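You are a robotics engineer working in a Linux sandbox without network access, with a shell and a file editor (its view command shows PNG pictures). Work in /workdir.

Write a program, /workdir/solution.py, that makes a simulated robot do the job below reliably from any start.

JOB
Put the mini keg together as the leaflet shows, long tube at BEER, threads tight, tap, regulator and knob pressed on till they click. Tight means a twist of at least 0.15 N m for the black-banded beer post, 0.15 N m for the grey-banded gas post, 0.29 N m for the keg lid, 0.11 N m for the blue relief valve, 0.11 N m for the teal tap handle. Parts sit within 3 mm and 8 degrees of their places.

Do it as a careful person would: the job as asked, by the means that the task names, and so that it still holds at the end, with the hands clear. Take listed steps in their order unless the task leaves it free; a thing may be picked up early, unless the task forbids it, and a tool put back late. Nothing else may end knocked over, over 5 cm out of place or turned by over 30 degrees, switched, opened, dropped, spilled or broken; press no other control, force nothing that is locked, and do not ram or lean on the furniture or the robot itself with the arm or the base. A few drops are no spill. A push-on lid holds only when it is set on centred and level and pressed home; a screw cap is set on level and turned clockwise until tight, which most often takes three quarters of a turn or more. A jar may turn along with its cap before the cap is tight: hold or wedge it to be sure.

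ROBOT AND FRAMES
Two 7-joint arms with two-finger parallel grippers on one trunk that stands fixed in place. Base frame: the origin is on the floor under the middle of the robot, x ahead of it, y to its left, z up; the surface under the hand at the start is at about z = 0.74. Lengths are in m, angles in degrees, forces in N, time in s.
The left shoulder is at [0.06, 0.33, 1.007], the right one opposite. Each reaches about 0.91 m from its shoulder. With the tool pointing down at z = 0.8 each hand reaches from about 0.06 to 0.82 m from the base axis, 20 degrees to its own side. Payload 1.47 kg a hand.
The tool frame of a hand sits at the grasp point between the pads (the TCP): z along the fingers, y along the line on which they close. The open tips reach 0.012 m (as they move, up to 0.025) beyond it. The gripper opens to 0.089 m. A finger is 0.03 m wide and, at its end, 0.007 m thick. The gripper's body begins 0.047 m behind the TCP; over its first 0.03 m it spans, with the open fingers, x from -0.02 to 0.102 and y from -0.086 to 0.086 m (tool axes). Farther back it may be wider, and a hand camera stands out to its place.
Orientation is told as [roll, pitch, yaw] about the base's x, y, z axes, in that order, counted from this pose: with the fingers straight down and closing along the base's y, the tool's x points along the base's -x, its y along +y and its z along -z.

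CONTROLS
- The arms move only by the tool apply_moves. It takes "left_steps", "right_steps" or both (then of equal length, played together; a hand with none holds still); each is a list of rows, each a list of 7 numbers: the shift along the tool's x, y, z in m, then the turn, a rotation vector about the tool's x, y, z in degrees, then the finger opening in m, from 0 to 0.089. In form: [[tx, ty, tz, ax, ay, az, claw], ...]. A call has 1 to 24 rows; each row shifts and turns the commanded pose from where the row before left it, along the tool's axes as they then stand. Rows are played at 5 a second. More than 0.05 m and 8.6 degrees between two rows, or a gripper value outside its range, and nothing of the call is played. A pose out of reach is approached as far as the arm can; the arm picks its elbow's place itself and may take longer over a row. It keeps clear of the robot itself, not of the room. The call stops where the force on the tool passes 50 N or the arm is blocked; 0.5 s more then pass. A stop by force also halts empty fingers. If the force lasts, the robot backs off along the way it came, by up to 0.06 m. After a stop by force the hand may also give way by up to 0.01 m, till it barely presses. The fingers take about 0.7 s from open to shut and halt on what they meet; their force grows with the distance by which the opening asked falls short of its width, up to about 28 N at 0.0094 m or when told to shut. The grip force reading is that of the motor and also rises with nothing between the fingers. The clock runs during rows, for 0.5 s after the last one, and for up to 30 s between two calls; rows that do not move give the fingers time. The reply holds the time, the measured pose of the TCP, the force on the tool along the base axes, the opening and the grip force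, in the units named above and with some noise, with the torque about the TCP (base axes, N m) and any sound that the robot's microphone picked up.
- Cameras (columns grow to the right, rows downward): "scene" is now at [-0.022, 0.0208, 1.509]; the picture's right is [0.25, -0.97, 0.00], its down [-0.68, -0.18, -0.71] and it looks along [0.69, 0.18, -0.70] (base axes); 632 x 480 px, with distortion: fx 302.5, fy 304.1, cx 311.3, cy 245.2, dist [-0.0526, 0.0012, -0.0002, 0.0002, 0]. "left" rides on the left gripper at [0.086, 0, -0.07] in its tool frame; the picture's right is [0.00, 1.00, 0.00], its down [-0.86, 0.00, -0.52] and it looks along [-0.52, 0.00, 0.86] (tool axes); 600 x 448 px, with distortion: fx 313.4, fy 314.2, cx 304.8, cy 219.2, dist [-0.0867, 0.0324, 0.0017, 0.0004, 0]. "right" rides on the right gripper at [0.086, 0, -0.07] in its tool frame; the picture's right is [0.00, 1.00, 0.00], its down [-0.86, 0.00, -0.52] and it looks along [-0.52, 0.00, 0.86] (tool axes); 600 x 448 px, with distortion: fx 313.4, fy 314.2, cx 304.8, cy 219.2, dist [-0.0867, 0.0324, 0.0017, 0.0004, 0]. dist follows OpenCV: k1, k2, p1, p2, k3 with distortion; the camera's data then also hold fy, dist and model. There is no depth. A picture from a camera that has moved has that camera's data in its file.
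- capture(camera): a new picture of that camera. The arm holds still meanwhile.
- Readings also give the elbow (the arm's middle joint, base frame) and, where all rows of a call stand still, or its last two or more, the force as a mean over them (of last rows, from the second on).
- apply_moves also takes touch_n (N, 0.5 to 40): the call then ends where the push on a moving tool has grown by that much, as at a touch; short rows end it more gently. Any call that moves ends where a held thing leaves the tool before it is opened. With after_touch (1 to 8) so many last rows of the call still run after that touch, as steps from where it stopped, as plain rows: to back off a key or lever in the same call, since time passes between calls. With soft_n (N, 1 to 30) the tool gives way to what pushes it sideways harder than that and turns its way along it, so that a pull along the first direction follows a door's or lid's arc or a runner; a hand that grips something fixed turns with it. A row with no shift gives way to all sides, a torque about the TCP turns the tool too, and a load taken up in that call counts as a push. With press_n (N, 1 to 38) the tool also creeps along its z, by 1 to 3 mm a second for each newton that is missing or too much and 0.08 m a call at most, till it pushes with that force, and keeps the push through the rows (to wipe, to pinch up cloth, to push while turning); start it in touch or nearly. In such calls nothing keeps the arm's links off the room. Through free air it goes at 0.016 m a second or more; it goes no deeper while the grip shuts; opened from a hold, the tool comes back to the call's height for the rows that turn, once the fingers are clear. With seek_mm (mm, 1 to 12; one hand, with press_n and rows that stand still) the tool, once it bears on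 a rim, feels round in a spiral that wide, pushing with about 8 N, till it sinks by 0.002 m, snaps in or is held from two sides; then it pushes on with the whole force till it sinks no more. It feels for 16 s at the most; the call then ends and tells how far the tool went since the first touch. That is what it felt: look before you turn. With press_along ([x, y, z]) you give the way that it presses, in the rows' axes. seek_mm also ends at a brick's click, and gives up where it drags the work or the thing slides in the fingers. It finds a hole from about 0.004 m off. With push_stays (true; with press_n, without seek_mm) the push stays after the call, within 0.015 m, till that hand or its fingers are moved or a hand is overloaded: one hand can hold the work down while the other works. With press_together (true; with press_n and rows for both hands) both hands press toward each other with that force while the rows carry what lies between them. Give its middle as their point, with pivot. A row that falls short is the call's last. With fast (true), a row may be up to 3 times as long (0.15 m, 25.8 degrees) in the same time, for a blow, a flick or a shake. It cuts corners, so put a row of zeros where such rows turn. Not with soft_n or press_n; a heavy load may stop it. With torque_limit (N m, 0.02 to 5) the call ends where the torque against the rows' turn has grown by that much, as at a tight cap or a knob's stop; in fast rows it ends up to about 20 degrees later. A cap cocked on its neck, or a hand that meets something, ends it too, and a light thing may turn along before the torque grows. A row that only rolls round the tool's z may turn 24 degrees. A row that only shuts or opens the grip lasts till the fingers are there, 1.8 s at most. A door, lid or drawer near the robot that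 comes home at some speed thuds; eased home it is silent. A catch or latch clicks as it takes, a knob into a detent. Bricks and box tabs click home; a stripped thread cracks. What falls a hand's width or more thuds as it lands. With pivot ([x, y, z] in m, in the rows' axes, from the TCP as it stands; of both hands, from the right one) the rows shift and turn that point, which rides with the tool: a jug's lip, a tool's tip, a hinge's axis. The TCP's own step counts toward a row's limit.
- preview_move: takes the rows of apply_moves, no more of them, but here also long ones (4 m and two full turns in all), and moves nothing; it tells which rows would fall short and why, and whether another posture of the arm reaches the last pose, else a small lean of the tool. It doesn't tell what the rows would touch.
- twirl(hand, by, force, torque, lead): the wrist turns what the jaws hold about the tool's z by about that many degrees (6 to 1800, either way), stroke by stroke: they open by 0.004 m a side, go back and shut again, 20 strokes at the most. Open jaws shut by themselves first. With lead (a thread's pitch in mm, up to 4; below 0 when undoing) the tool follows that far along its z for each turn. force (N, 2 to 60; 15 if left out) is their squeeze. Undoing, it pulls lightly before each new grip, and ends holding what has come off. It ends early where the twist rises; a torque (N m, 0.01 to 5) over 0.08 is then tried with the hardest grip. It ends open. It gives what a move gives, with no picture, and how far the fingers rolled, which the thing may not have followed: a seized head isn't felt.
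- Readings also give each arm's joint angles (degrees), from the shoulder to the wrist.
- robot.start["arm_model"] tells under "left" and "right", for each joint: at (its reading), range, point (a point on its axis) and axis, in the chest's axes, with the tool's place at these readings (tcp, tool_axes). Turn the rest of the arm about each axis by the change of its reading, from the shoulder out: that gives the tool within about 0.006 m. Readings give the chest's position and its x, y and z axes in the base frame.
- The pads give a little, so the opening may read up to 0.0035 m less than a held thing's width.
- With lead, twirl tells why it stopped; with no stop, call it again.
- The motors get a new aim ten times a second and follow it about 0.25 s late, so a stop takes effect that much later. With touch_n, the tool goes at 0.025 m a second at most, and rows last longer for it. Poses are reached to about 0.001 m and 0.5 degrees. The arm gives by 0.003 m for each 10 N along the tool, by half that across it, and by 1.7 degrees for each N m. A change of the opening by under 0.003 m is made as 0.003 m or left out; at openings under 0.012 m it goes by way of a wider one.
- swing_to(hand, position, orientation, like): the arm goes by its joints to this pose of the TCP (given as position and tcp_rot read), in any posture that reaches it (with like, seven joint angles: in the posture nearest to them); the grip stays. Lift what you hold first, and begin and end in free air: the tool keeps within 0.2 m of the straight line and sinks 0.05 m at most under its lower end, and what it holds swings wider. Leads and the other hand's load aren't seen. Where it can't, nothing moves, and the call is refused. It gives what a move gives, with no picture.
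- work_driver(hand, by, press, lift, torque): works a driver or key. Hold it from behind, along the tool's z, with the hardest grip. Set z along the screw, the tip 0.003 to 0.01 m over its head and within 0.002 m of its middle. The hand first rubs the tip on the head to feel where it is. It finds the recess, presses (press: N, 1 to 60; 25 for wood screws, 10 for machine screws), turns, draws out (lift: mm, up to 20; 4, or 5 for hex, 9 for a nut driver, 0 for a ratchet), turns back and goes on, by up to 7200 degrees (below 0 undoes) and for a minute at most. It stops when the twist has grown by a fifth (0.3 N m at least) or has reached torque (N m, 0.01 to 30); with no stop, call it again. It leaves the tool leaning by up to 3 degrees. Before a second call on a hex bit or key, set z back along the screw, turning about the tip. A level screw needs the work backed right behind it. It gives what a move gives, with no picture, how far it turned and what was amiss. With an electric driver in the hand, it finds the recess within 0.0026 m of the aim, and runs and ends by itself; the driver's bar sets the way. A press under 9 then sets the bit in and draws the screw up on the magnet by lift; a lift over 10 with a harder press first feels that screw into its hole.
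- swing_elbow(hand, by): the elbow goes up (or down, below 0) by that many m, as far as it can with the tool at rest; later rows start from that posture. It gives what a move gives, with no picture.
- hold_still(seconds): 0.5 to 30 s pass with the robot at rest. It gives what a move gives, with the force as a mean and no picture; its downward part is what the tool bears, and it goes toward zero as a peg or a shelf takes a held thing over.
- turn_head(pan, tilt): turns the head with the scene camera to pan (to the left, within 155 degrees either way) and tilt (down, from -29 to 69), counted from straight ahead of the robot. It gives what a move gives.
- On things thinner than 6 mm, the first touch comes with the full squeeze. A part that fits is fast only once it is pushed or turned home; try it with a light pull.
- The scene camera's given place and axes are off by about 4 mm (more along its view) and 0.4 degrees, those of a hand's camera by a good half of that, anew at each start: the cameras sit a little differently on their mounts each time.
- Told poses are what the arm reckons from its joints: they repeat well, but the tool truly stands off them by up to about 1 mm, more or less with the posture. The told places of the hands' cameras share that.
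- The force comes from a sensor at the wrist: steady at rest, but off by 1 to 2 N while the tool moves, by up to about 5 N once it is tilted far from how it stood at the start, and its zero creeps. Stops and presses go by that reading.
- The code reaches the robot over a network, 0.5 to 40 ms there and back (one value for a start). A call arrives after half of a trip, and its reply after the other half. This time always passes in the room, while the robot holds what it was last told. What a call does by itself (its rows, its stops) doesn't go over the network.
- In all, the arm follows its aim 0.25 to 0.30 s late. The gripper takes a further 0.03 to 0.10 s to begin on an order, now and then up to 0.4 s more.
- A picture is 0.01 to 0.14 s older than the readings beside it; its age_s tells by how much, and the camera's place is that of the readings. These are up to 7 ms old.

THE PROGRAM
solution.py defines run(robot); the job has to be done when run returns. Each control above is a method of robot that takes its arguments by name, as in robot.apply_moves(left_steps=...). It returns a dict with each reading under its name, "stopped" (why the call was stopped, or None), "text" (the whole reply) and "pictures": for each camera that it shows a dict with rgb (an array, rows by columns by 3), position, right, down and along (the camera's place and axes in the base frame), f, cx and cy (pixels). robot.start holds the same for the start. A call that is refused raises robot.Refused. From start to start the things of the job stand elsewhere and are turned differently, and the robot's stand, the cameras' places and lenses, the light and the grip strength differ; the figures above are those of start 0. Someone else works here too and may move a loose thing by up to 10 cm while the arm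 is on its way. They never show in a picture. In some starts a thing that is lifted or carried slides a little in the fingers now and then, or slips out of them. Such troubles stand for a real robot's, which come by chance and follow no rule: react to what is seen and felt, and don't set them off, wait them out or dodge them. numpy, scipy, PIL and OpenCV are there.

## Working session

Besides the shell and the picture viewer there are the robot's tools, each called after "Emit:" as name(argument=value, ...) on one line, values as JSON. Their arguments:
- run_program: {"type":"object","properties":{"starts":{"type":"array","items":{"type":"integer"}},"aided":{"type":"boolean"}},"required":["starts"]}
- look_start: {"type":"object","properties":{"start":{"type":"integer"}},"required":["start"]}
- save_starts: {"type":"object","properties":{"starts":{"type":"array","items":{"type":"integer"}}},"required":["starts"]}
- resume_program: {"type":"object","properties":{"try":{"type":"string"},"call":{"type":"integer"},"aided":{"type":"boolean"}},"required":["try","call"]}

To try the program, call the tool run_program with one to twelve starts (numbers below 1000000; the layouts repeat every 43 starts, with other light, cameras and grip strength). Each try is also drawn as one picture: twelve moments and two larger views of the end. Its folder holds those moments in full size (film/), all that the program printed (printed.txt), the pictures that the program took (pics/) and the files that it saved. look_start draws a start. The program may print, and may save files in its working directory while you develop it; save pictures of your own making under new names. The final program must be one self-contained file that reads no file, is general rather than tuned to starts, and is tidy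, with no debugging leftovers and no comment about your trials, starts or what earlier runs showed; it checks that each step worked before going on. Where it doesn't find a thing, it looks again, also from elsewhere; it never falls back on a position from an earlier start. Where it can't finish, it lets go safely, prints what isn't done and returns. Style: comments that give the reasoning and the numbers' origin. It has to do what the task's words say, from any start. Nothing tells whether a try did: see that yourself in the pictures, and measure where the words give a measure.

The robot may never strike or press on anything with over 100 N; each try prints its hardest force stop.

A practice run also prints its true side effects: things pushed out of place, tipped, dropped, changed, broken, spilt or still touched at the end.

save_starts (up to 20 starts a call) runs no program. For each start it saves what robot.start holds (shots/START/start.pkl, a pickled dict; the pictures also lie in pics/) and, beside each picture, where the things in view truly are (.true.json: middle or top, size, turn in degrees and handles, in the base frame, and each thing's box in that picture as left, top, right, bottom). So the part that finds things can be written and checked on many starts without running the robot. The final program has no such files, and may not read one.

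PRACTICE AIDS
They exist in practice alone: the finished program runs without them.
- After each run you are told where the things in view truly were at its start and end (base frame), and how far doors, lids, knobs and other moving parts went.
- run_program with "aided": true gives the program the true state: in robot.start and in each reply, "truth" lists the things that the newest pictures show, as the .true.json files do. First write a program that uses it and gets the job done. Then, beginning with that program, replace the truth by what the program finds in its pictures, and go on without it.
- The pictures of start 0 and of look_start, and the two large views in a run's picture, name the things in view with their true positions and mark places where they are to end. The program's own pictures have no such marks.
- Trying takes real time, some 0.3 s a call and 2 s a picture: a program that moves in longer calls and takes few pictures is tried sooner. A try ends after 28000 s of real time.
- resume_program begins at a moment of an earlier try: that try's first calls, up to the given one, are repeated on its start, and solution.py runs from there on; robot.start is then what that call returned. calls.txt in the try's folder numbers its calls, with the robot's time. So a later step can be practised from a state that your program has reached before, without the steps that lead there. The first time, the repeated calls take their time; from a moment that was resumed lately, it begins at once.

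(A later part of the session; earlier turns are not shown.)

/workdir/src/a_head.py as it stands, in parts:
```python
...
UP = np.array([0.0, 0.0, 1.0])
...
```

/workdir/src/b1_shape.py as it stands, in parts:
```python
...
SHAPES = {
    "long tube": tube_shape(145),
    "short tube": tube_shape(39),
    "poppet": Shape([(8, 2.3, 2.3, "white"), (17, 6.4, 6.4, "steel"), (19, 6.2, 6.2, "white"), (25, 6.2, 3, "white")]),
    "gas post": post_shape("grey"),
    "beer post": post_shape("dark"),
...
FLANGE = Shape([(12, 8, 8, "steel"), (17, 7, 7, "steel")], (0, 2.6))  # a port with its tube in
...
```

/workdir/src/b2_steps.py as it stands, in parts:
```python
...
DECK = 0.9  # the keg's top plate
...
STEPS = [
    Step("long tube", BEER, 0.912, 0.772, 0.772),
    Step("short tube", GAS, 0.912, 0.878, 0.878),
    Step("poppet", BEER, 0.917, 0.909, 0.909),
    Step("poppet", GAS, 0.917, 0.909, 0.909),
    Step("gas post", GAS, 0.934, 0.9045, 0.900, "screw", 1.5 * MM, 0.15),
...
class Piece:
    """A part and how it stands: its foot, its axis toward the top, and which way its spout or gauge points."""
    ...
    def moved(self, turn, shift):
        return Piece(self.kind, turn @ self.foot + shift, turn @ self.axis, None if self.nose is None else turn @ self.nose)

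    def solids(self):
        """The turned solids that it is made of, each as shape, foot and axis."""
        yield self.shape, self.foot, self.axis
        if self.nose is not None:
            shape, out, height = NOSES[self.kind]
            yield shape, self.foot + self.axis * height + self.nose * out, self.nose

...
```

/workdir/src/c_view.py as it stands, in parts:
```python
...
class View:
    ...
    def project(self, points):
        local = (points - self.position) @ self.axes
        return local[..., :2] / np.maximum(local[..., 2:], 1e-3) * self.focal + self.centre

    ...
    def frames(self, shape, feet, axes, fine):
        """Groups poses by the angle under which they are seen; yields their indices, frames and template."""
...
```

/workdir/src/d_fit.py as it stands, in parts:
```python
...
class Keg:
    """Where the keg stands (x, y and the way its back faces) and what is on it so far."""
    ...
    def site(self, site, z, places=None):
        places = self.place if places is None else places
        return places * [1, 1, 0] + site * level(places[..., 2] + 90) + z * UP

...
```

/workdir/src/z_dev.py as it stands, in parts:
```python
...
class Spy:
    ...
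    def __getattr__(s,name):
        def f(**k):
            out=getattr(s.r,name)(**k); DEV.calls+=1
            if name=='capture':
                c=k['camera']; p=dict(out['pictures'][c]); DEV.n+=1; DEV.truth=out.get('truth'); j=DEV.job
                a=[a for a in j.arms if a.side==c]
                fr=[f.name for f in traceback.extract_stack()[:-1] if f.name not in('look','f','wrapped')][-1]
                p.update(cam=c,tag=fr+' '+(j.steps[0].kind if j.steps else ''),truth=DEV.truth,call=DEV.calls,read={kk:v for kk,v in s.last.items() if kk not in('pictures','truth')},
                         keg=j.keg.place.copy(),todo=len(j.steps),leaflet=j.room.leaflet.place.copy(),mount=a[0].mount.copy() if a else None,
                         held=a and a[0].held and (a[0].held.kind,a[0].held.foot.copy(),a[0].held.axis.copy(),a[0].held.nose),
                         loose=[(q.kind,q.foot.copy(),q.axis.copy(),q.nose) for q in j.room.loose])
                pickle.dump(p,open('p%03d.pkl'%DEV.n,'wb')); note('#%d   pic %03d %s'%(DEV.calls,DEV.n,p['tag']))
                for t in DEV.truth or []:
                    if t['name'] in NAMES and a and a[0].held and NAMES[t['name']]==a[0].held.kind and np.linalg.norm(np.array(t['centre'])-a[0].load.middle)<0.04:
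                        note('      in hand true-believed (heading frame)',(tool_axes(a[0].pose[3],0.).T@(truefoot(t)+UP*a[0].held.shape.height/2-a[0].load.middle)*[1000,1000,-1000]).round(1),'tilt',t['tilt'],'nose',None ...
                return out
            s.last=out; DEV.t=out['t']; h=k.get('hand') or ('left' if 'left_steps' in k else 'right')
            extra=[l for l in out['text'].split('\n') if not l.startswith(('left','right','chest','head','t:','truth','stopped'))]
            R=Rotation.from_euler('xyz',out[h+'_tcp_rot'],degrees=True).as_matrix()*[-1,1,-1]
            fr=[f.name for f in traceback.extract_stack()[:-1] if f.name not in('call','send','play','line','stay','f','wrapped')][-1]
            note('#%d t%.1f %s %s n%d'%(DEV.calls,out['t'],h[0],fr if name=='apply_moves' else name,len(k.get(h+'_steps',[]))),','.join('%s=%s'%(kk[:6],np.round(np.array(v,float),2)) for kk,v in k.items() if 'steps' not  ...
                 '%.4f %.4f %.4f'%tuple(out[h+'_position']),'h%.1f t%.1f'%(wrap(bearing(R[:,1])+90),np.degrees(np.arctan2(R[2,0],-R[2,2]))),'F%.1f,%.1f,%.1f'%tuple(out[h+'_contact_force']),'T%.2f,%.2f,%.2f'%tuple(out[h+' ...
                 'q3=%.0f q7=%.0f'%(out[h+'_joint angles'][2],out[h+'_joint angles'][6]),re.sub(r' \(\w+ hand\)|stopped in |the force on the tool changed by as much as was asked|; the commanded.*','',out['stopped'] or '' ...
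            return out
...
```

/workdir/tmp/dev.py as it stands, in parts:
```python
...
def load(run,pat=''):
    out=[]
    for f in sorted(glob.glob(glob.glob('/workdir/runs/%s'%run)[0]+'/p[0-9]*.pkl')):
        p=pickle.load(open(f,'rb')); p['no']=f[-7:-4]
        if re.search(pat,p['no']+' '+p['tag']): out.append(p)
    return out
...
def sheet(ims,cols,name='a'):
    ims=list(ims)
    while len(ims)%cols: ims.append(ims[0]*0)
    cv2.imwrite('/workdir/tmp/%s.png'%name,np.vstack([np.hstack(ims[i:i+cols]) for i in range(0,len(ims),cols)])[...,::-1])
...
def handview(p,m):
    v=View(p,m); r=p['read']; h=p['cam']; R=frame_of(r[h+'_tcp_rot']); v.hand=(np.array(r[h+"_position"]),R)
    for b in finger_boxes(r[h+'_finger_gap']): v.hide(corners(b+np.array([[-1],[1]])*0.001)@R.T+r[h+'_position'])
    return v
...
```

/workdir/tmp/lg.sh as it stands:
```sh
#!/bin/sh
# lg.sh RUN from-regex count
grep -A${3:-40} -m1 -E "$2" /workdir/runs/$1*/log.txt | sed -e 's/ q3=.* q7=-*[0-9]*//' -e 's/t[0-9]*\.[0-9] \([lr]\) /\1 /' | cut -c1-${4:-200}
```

```bash
cd /workdir; for r in 023_start0 023_start14; do echo == $r; grep -E '== plan|SET|CHECK|confirm|sight:|!!' runs/$r/log.txt | sed -e 's/pick.*place//' -e 's/  */ /g' -e 's/heading frame//' | cut -c1-130; done
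```

```text
== 023_start0
== plan long tube left cost 1.8 tilt 10 width 14 [ 0.6005 0.0323 0.9402 330. 10. ]
 confirm err [0. 0. 0.] nose None moved 0.0
 sight: in hand moved [-1. 3. -0.2] lean -0.2 -1.4 keg moved [0. 0.4 0. ] site [ 0. -0.1 0. ]
 SET aim err [3.2 2.8]  [ 1.3 -4. ] foot z 0.7782
 CHECK long tube [-0.7 -0.7 0. ] tilt 0 yaw -64.0
== plan short tube left cost 2.9 tilt 10 width 14 [ 0.6002 0.1687 0.9402 0. 10. ]
 confirm err [ 0. -0.7 0. ] nose None moved 0.0
 sight: in hand moved [-1.6 0. -0.3] lean 0.0 0.0 keg moved [ 0.4 -0.8 0. ] site [-0. 0. 0.]
 SET aim err [ 0.9 -0.2]  [0.9 0.2] foot z 0.8818
 CHECK short tube [0.3 0.1 0. ] tilt 0 yaw -157.0
== plan poppet left cost 4.0 tilt 0 width 12 [ 0.6011 0.0319 0.9439 330. 0. ]
 confirm err [0. 0. 0.] nose None moved 0.0
 sight: in hand moved [0. 0. 0.] lean 0.1 0.2 keg moved [-0.4 -0.4 0. ] site [0.4 0. 0. ]
 SET aim err [ 0.4 -0.2]  [ 0.4 -0. ] foot z 0.9090
 CHECK poppet [ 0.3 -0.5 0. ] tilt 0 yaw -68.0
== plan poppet left cost 4.0 tilt 0 width 12 [ 0.6003 0.1675 0.9439 345. 0. ]
 confirm err [-0.7 0. 0. ] nose None moved 0.0
 sight: in hand moved [0. 0. 0.] lean -0.0 0.1 keg moved [0.7 0. 0. ] site [0.2 0. 0. ]
 SET aim err [ 0.6 -0.3]  [0.6 0.1] foot z 0.9090
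 CHECK poppet [-0. 0.5 0. ] tilt 0 yaw -69.0
== plan gas post left cost 1.0 tilt 0 width 25 [ 0.601 0.1675 0.9399 90. 0. ]
 confirm err [ 0. -0.7 0. ] nose None moved 0.0
 sight: in hand moved [-1.3 0. 0. ] lean -0.0 0.1 keg moved [ 0.7 -0.8 0. ] site [-0. 0. 0.]
 SET aim err [ 2. -1.]  [-1. 2.] foot z 0.9046
 CHECK gas post [-2.7 2.3 0. ] tilt 0 yaw 11.0
== plan beer post left cost 0.9 tilt 0 width 25 [ 0.6021 0.0307 0.9399 90. 0. ]
 confirm err [ 0.7 -0.7 0. ] nose None moved 0.0
 sight: in hand moved [-0.5 0. 0. ] lean -0.0 0.1 keg moved [-0.7 -0.4 0. ] site [0. 0.1 0. ]
 SET aim err [ 1.4 -0.5]  [-0.5 1.4] foot z 0.9044
 CHECK beer post [-2.4 1.7 0. ] tilt 0 yaw 11.0
== plan gasket left cost 2.5 tilt 0 width 10 [ 0.6105 0.1206 0.9428 337.5 0. ]
 confirm err [-0.7 -1.4 0. ] nose None moved 0.0
 sight: in hand moved [2.8 0. 0. ] lean 0.0 0.0 keg moved [-1.5 0.4 0. ] site [0.3 0.5 0. ]
 SET aim err [-0.3 0.2]  [-0.3 -0.1] foot z 0.9154
 CHECK gasket [0.3 1.3 0. ] tilt 0 yaw -92.0
== plan lid left cost 0.3 tilt 0 width 58 [ 0.5997 0.0987 0.9422 45. 0. ]
 confirm err [ 0.7 -0.7 0. ] nose None moved 0.0
 sight: in hand moved [-0.5 0. 0. ] lean -0.0 -0.1 keg moved [1.2 1.5 0. ] site [-0. 0. 0.]
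 SET aim err [0.9 0.5]  [1. 0.2] foot z 0.9150
 CHECK lid [-1.9 -0.2 0. ] tilt 0 yaw 14.0
== plan valve left cost 3.1 tilt -10 width 21 [ 0.6011 0.1002 0.9577 0. -10. ]
 confirm err [-0.7 0. 0. ] nose None moved 0.0
 sight: in hand moved [-1.2 0. 0.2] lean 0.1 -0.2 keg moved [-0.4 -0.8 0. ] site [-0. 0.1 0. ]
 SET aim err [-0.4 0.6]  [-0.4 -0.6] foot z 0.9232
 CHECK valve [-0.5 0.6 -1. ] tilt 0 yaw 16.0
== plan tap right cost 2.2 tilt -5 width 27 [ 0.6006 0.0314 0.972 -179.8549 -5. ]
 confirm err [ 0.7 -1.4 0. ] nose 0.0 moved 0.0
 sight: in hand moved [0. 0. 0.] lean -0.0 0.0 keg moved [0.4 0.4 0. ] site [ 0. -0.4 0. ]
 SET aim err [ 0. -0.4]  [-0. -0.4] foot z 0.9277
 CHECK tap [-1.1 0.5 0. ] tilt 0 yaw -89.0
== plan regulator right cost 3.2 tilt 20 width 28 [ 0.6005 0.1677 0.9744 -359.8549 20. ]
 confirm err [ 0.7 -0.7 0. ] nose 95.0 moved 0.0
!! BAD CONFIRM regulator
 sight: in hand moved [0.1 0. 0. ] lean -0.0 -0.0 keg moved [-1.1 -2.3 0. ] site [0.2 0.7 0. ]
 SET aim err [ 0.5 -1.2]  [0.4 1.2] foot z 0.9278
 CHECK regulator [-0.1 2.5 0. ] tilt 0 yaw -90.0
== plan handle left cost 0.6 tilt 0 width 26 [0.6 0.0295 1.0399 0. 0. ]
 confirm err [0.7 0. 0. ] nose None moved 0.0
 sight: in hand moved [ 0.9 0. -0. ] lean -0.0 0.1 keg moved [0.4 2.2 0. ] site [ 0.3 -0.1 0. ]
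 SET aim err [ 0.1 -0.2]  [0.1 0.2] foot z 0.9850
 CHECK handle [-0.4 -0.7 0. ] tilt 0 yaw -116.0
== plan knob left cost 1.7 tilt 0 width 28 [ 0.6 0.1677 1.0078 345. 0. ]
 confirm err [-1.4 -1.4 0. ] nose None moved 0.0
 sight: in hand moved [0.1 0. 0. ] lean 0.0 -0.2 keg moved [-0.4 -1.1 0. ] site [-0.2 0.1 0. ]
 SET aim err [ 0.9 -2.8]  [1.5 2.5] foot z 0.9797
 CHECK knob [-0.6 2.4 0. ] tilt 0 yaw 165.0
== 023_start14
== plan long tube left cost 1.8 tilt 10 width 14 [ 0.5505 -0.0664 0.9402 322.5 10. ]
 confirm err [0.7 0.7 0. ] nose None moved 0.0
 sight: in hand moved [0.4 1.3 0.1] lean -0.3 -0.7 keg moved [0.8 0.4 0. ] site [-0.1 0.1 0. ]
 SET aim err [1. 2.2]  [-0.5 -2.4] foot z 0.7756
 CHECK long tube [-1.4 -1.9 0. ] tilt 0 yaw -84.0
== plan short tube left cost 1.9 tilt 10 width 14 [ 0.5511 0.07 0.9402 307.5 10. ]
 confirm err [0.7 1.4 0. ] nose None moved 0.0
 sight: in hand moved [0. 0. 0.] lean 0.0 0.0 keg moved [ 0. -1.2 0. ] site [-0.1 0.2 0. ]
 SET aim err [0.2 0.4]  [-0.2 -0.4] foot z 0.8827
 CHECK short tube [-1.2 -0.7 0. ] tilt 0 yaw -75.0
== plan poppet left cost 4.0 tilt 0 width 12 [ 0.5514 -0.0673 0.9439 322.5 0. ]
 confirm err [0.7 2.1 0. ] nose None moved 0.0
 sight: in hand moved [0. 0. 0.] lean -0.0 0.1 keg moved [0.7 0. 0. ] site [0.1 0.1 0. ]
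 SET aim err [ 1.2 -0.1]  [ 1. -0.6] foot z 0.9087
 CHECK poppet [-1.1 -0.7 0. ] tilt 0 yaw -83.0
== plan poppet left cost 4.0 tilt 0 width 12 [ 0.5519 0.0687 0.9439 337.5 0. ]
 confirm err [0. 0.7 0. ] nose None moved 0.0
 sight: in hand moved [0. 0. 0.] lean 0.0 -0.1 keg moved [0. 0.7 0. ] site [0.1 0. 0. ]
 SET aim err [4.5 0.5]  [ 4. -2.1] foot z 0.9074
 CHECK poppet [-2.9 -1.4 0. ] tilt 0 yaw -77.0
== plan gas post left cost 0.9 tilt 0 width 25 [ 0.5519 0.0694 0.9399 90. 0. ]
 confirm err [0. 1.4 0. ] nose None moved 0.0
 sight: in hand moved [-0.4 0. 0. ] lean -0.0 -0.3 keg moved [-2.7 -0.8 0. ] site [-0.2 0.1 0. ]
 SET aim err [-0.6 -0.4]  [-0.4 -0.6] foot z 0.9049
 CHECK gas post [-0.2 0.4 0. ] tilt 0 yaw -111.0
== plan beer post left cost 1.1 tilt 0 width 25 [ 0.5494 -0.0674 0.9399 90. 0. ]
 confirm err [0.7 1.4 0. ] nose None moved 0.0
 sight: in hand moved [-0.1 0. 0. ] lean -0.2 -0.1 keg moved [3. 1.9 0. ] site [-0.1 -0.3 0. ]
 SET aim err [2.4 1. ]  [1. 2.4] foot z 0.9043
 CHECK beer post [-3.4 -1.5 0. ] tilt 0 yaw -108.0
== plan gasket left cost 2.7 tilt 0 width 10 [ 0.5644 0.0234 0.9428 330. 0. ]
 confirm err [0.7 0.7 0. ] nose None moved 0.0
 sight: in hand moved [-0.6 0. 0. ] lean 0.0 -0.1 keg moved [-1.9 -1.5 0. ] site [0.4 0.1 0. ]
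 SET aim err [0.4 0.2]  [ 0.2 -0.3] foot z 0.9160
 CHECK gasket [-1.4 -1. 0. ] tilt 0 yaw -67.0
== plan lid right cost 0.6 tilt 0 width 58 [ 0.5504 0.001 0.9422 60. 0. ]
 confirm err [0.7 0.7 0. ] nose None moved 0.0
 sight: in hand moved [-0.6 0. 0. ] lean -0.1 -0.1 keg moved [0.4 1.1 0. ] site [ 0. -0.1 0. ]
 SET aim err [0.7 0.7]  [1. 0.3] foot z 0.9119
 CHECK lid [-1.8 -1.1 0. ] tilt 0 yaw -18.0
== plan valve right cost 1.6 tilt 0 width 21 [ 0.5508 0.0021 0.9555 60. 0. ]
 confirm err [0.7 0.7 0. ] nose None moved 0.0
 sight: in hand moved [-0.1 0. 0. ] lean -0.0 -0.2 keg moved [-0.4 -0.4 0. ] site [-0.2 0.1 0. ]
 SET aim err [-0. 0.3]  [ 0.3 -0.2] foot z 0.9217
 CHECK valve [-0.4 -0.7 -1. ] tilt 0 yaw -11.0
== plan tap right cost 2.3 tilt 0 width 27 [ 0.5505 -0.0663 0.9708 -179.9285 0. ]
 confirm err [1.4 1.4 0. ] nose -3.0 moved 0.0
 sight: in hand moved [0. 0. 0.] lean -0.1 0.0 keg moved [-1.1 0.4 0. ] site [0.3 0.1 0. ]
 SET aim err [2.2 3.1]  [-2.2 3.2] foot z 0.9278
 CHECK tap [-0.4 -3.2 0. ] tilt 0 yaw -87.0
== plan regulator right cost 1.0 tilt 0 width 28 [ 0.5492 0.0701 0.9708 -359.9285 0. ]
 confirm err [0. 1.7 0. ] nose 2.0 moved 0.0
 sight: in hand moved [-2.1 0. -0. ] lean -0.1 0.0 keg moved [ 2.6 -2.2 0. ] site [ 1.1 -0.4 0. ]
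 SET aim err [-0.5 0.7]  [-0.5 -0.7] foot z 0.9276
 CHECK regulator [ 1.7 -1. 0. ] tilt 0 yaw -92.0
== plan handle right cost 0.0 tilt 0 width 26 [ 0.552 -0.0681 1.0399 52.5 0. ]
 confirm err [2.1 2.1 0. ] nose None moved 0.0
 sight: in hand moved [ 1. 0. -0.] lean -0.1 0.1 keg moved [-1.1 0.4 0. ] site [-0.3 0.1 0. ]
 SET aim err [-0.1 0.8]  [ 0.5 -0.5] foot z 0.9904
!! handle: it does not get tight
```

```bash
cd /workdir; tmp/lg.sh 023_start14 '== plan handle' 36 230 | grep -v ' fly \| rise \| take n\|release'
```

```text
== plan handle right cost 0.0 tilt 0 width 26 pick [ 0.521  -0.216   0.7909 52.5     0.    ] place [ 0.552  -0.0681  1.0399 52.5     0.    ]
#390   pic 049 take handle
      confirm err [2.1 2.1 0. ] nose None moved 0.0
#395   pic 050 sight handle
      in hand true-believed (heading frame) [-2.1  0.1 -0.3] tilt 0 nose None
      sight: in hand moved [ 1.  0. -0.] lean -0.1 0.1 keg moved [-1.1  0.4  0. ] site [-0.3  0.1  0. ]
#396 r set_on n2  0.5508 -0.0691 1.0684 h52.5 t-0.3 F0.3,0.3,0.0  g25.2/24 
#397 r set_on n4  0.5502 -0.0693 1.0465 h52.5 t-0.3 F0.3,-0.2,0.3  g25.2/24 
#398 r lower n6 touch_=7.0 0.5503 -0.0691 1.0422 h52.5 t-0.3 F0.3,0.0,0.9  g25.2/24 row 6: 
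      SET aim err [-0.1  0.8] heading frame [ 0.5 -0.5] foot z 0.9904
#399 r screw n1  0.5503 -0.0692 1.0422 h52.5 t-0.3 F0.1,0.2,0.3  g25.2/9 
#400 r stroke n8 torque=0.07,fast=1.0 0.5519 -0.0673 1.0422 h-131.9 t-0.4 F0.7,-0.2,4.4 T-0.01,0.04,0.00 g25.2/8 
#401 r screw n1  0.5519 -0.0673 1.0420 h-131.8 t-0.3 F0.3,-0.2,0.3  g35.2/0 
#402 r screw n18 fast=1.0 0.5516 -0.0684 1.0395 h-171.9 t-0.2 F0.4,0.2,0.5  g35.2/0 
#403 r screw n1  0.5516 -0.0684 1.0395 h-171.9 t-0.2 F0.4,-0.2,0.3  g21.1/0 
#404 r stroke n14 torque=0.07,fast=1.0 0.5510 -0.0675 1.0371 h-132.0 t-0.3 F0.1,0.0,0.3 T0.00,0.01,-0.01 g21.1/0 
#405 r screw n1  0.5510 -0.0675 1.0371 h-131.9 t-0.3 F0.1,-0.2,0.3  g35.2/0 
#406 r screw n19 fast=1.0 0.5519 -0.0685 1.0383 h-172.1 t-0.3 F0.4,0.2,0.2  g35.2/0 
#407 r screw n1  0.5519 -0.0685 1.0382 h-172.1 t-0.3 F0.2,0.1,0.2  g21.1/0 
#408 r stroke n14 torque=0.07,fast=1.0 0.5509 -0.0677 1.0344 h-132.0 t0.1 F0.6,0.0,-0.1 T0.00,0.07,-0.01 g21.1/0 
#409 r screw n1  0.5513 -0.0676 1.0353 h-132.1 t0.1 F0.4,0.1,0.3  g35.2/0 
#410 r screw n19 fast=1.0 0.5516 -0.0681 1.0354 h-171.9 t-0.2 F0.5,-0.2,0.3  g35.2/0 
#411 r screw n1  0.5516 -0.0681 1.0354 h-171.9 t-0.2 F0.4,-0.1,0.0  g21.1/0 
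#412 r stroke n14 torque=0.07,fast=1.0 0.5511 -0.0675 1.0322 h-131.7 t-0.1 F0.5,0.1,0.3 T-0.02,0.07,-0.02 g21.1/0 
#413 r screw n1  0.5511 -0.0676 1.0321 h-131.7 t-0.1 F0.4,0.1,0.1  g35.2/0 
#414 r screw n18 fast=1.0 0.5518 -0.0677 1.0330 h-171.8 t-0.4 F0.6,-0.4,0.1  g35.2/0 
#415 r screw n1  0.5518 -0.0677 1.0330 h-171.9 t-0.4 F0.4,-0.1,-0.1  g21.1/0 
#416 r stroke n14 torque=0.07,fast=1.0 0.5512 -0.0679 1.0308 h-132.2 t-0.4 F0.2,0.1,0.0 T0.00,0.03,-0.01 g21.1/0 
#417 r screw n1  0.5511 -0.0678 1.0308 h-132.1 t-0.4 F0.3,0.1,0.1  g35.2/0 
#418 r screw n19 fast=1.0 0.5512 -0.0680 1.0308 h-172.0 t-0.4 F0.6,0.1,0.1  g35.2/0 
#419 r screw n1  0.5511 -0.0681 1.0308 h-172.0 t-0.4 F0.4,0.1,-0.1  g21.1/0 
#420 r stroke n14 torque=0.07,fast=1.0 0.5516 -0.0679 1.0312 h-131.9 t-0.0 F0.2,0.1,0.1 T-0.03,0.03,-0.01 g21.1/0 
```

```bash
cd /workdir; cat >> tmp/dev.py <<'E'
def keg_at(p):
    k=Keg(); k.place=p['keg'].copy()
    for st in STEPS[:len(STEPS)-p['todo']]:
        if st.kind!='gasket': k.tops[st.site]=(FLANGE,DECK) if 'tube' in st.kind else (SHAPES[st.kind],st.home)
    return k
def overlay(v,items,c,half,size=400,label='',gamma=0.7):
    k=size/2/half; M=np.array([[k,0,size/2-k*c[0]],[0,k,size/2-k*c[1]]]); im=cv2.warpAffine(v.rgb,M,(size,size),flags=cv2.INTER_CUBIC)
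    im=(255*np.clip(im/max(np.percentile(im,98),60),0,1)**gamma).astype(np.uint8)
    for shape,foot,axis,*col in items:
      for idx,fr,(P,T,*_) in v.frames(shape,foot[None],np.array(axis)[None],True):
        for q in v.project(foot+P@fr[0]): cv2.circle(im,tuple(int(x) for x in np.round(16*(k*(q-c)+size/2))),8,col[0] if col else (255,0,255),-1,cv2.LINE_AA,4)
    cv2.putText(im,label,(2,12),0,0.45,(255,255,0)); return im
E
cat > tmp/t28.py <<'E'
exec(open('/workdir/tmp/dev.py').read())
ims=[]
for run,pat in [('023_start0','sight (gas|beer|reg|knob|hand|tap)'),('023_start14','sight (beer|tap|hand)')]:
    ps=load(run)
    for p in load(run,pat):
        nxt=ps[int(p['no'])] if int(p['no'])<len(ps) else p
        v=handview(p,p['mount']); k=keg_at(p); k.place=nxt['keg']; st=STEPS[len(STEPS)-p['todo']]
        L=Piece(*p['held']).moved(v.hand[1],v.hand[0])
        items=[(s,k.site(si,z),UP) for si,(s,z) in k.tops.items()]+[(*s,(0,255,0)) for s in L.solids()]
        ims.append(overlay(v,items,np.array([303,225]),110,size=520,label=run+' '+p['no']+p['tag']))
sheet(ims,3)
E
python3 tmp/t28.py
```

```text
(no output)
```

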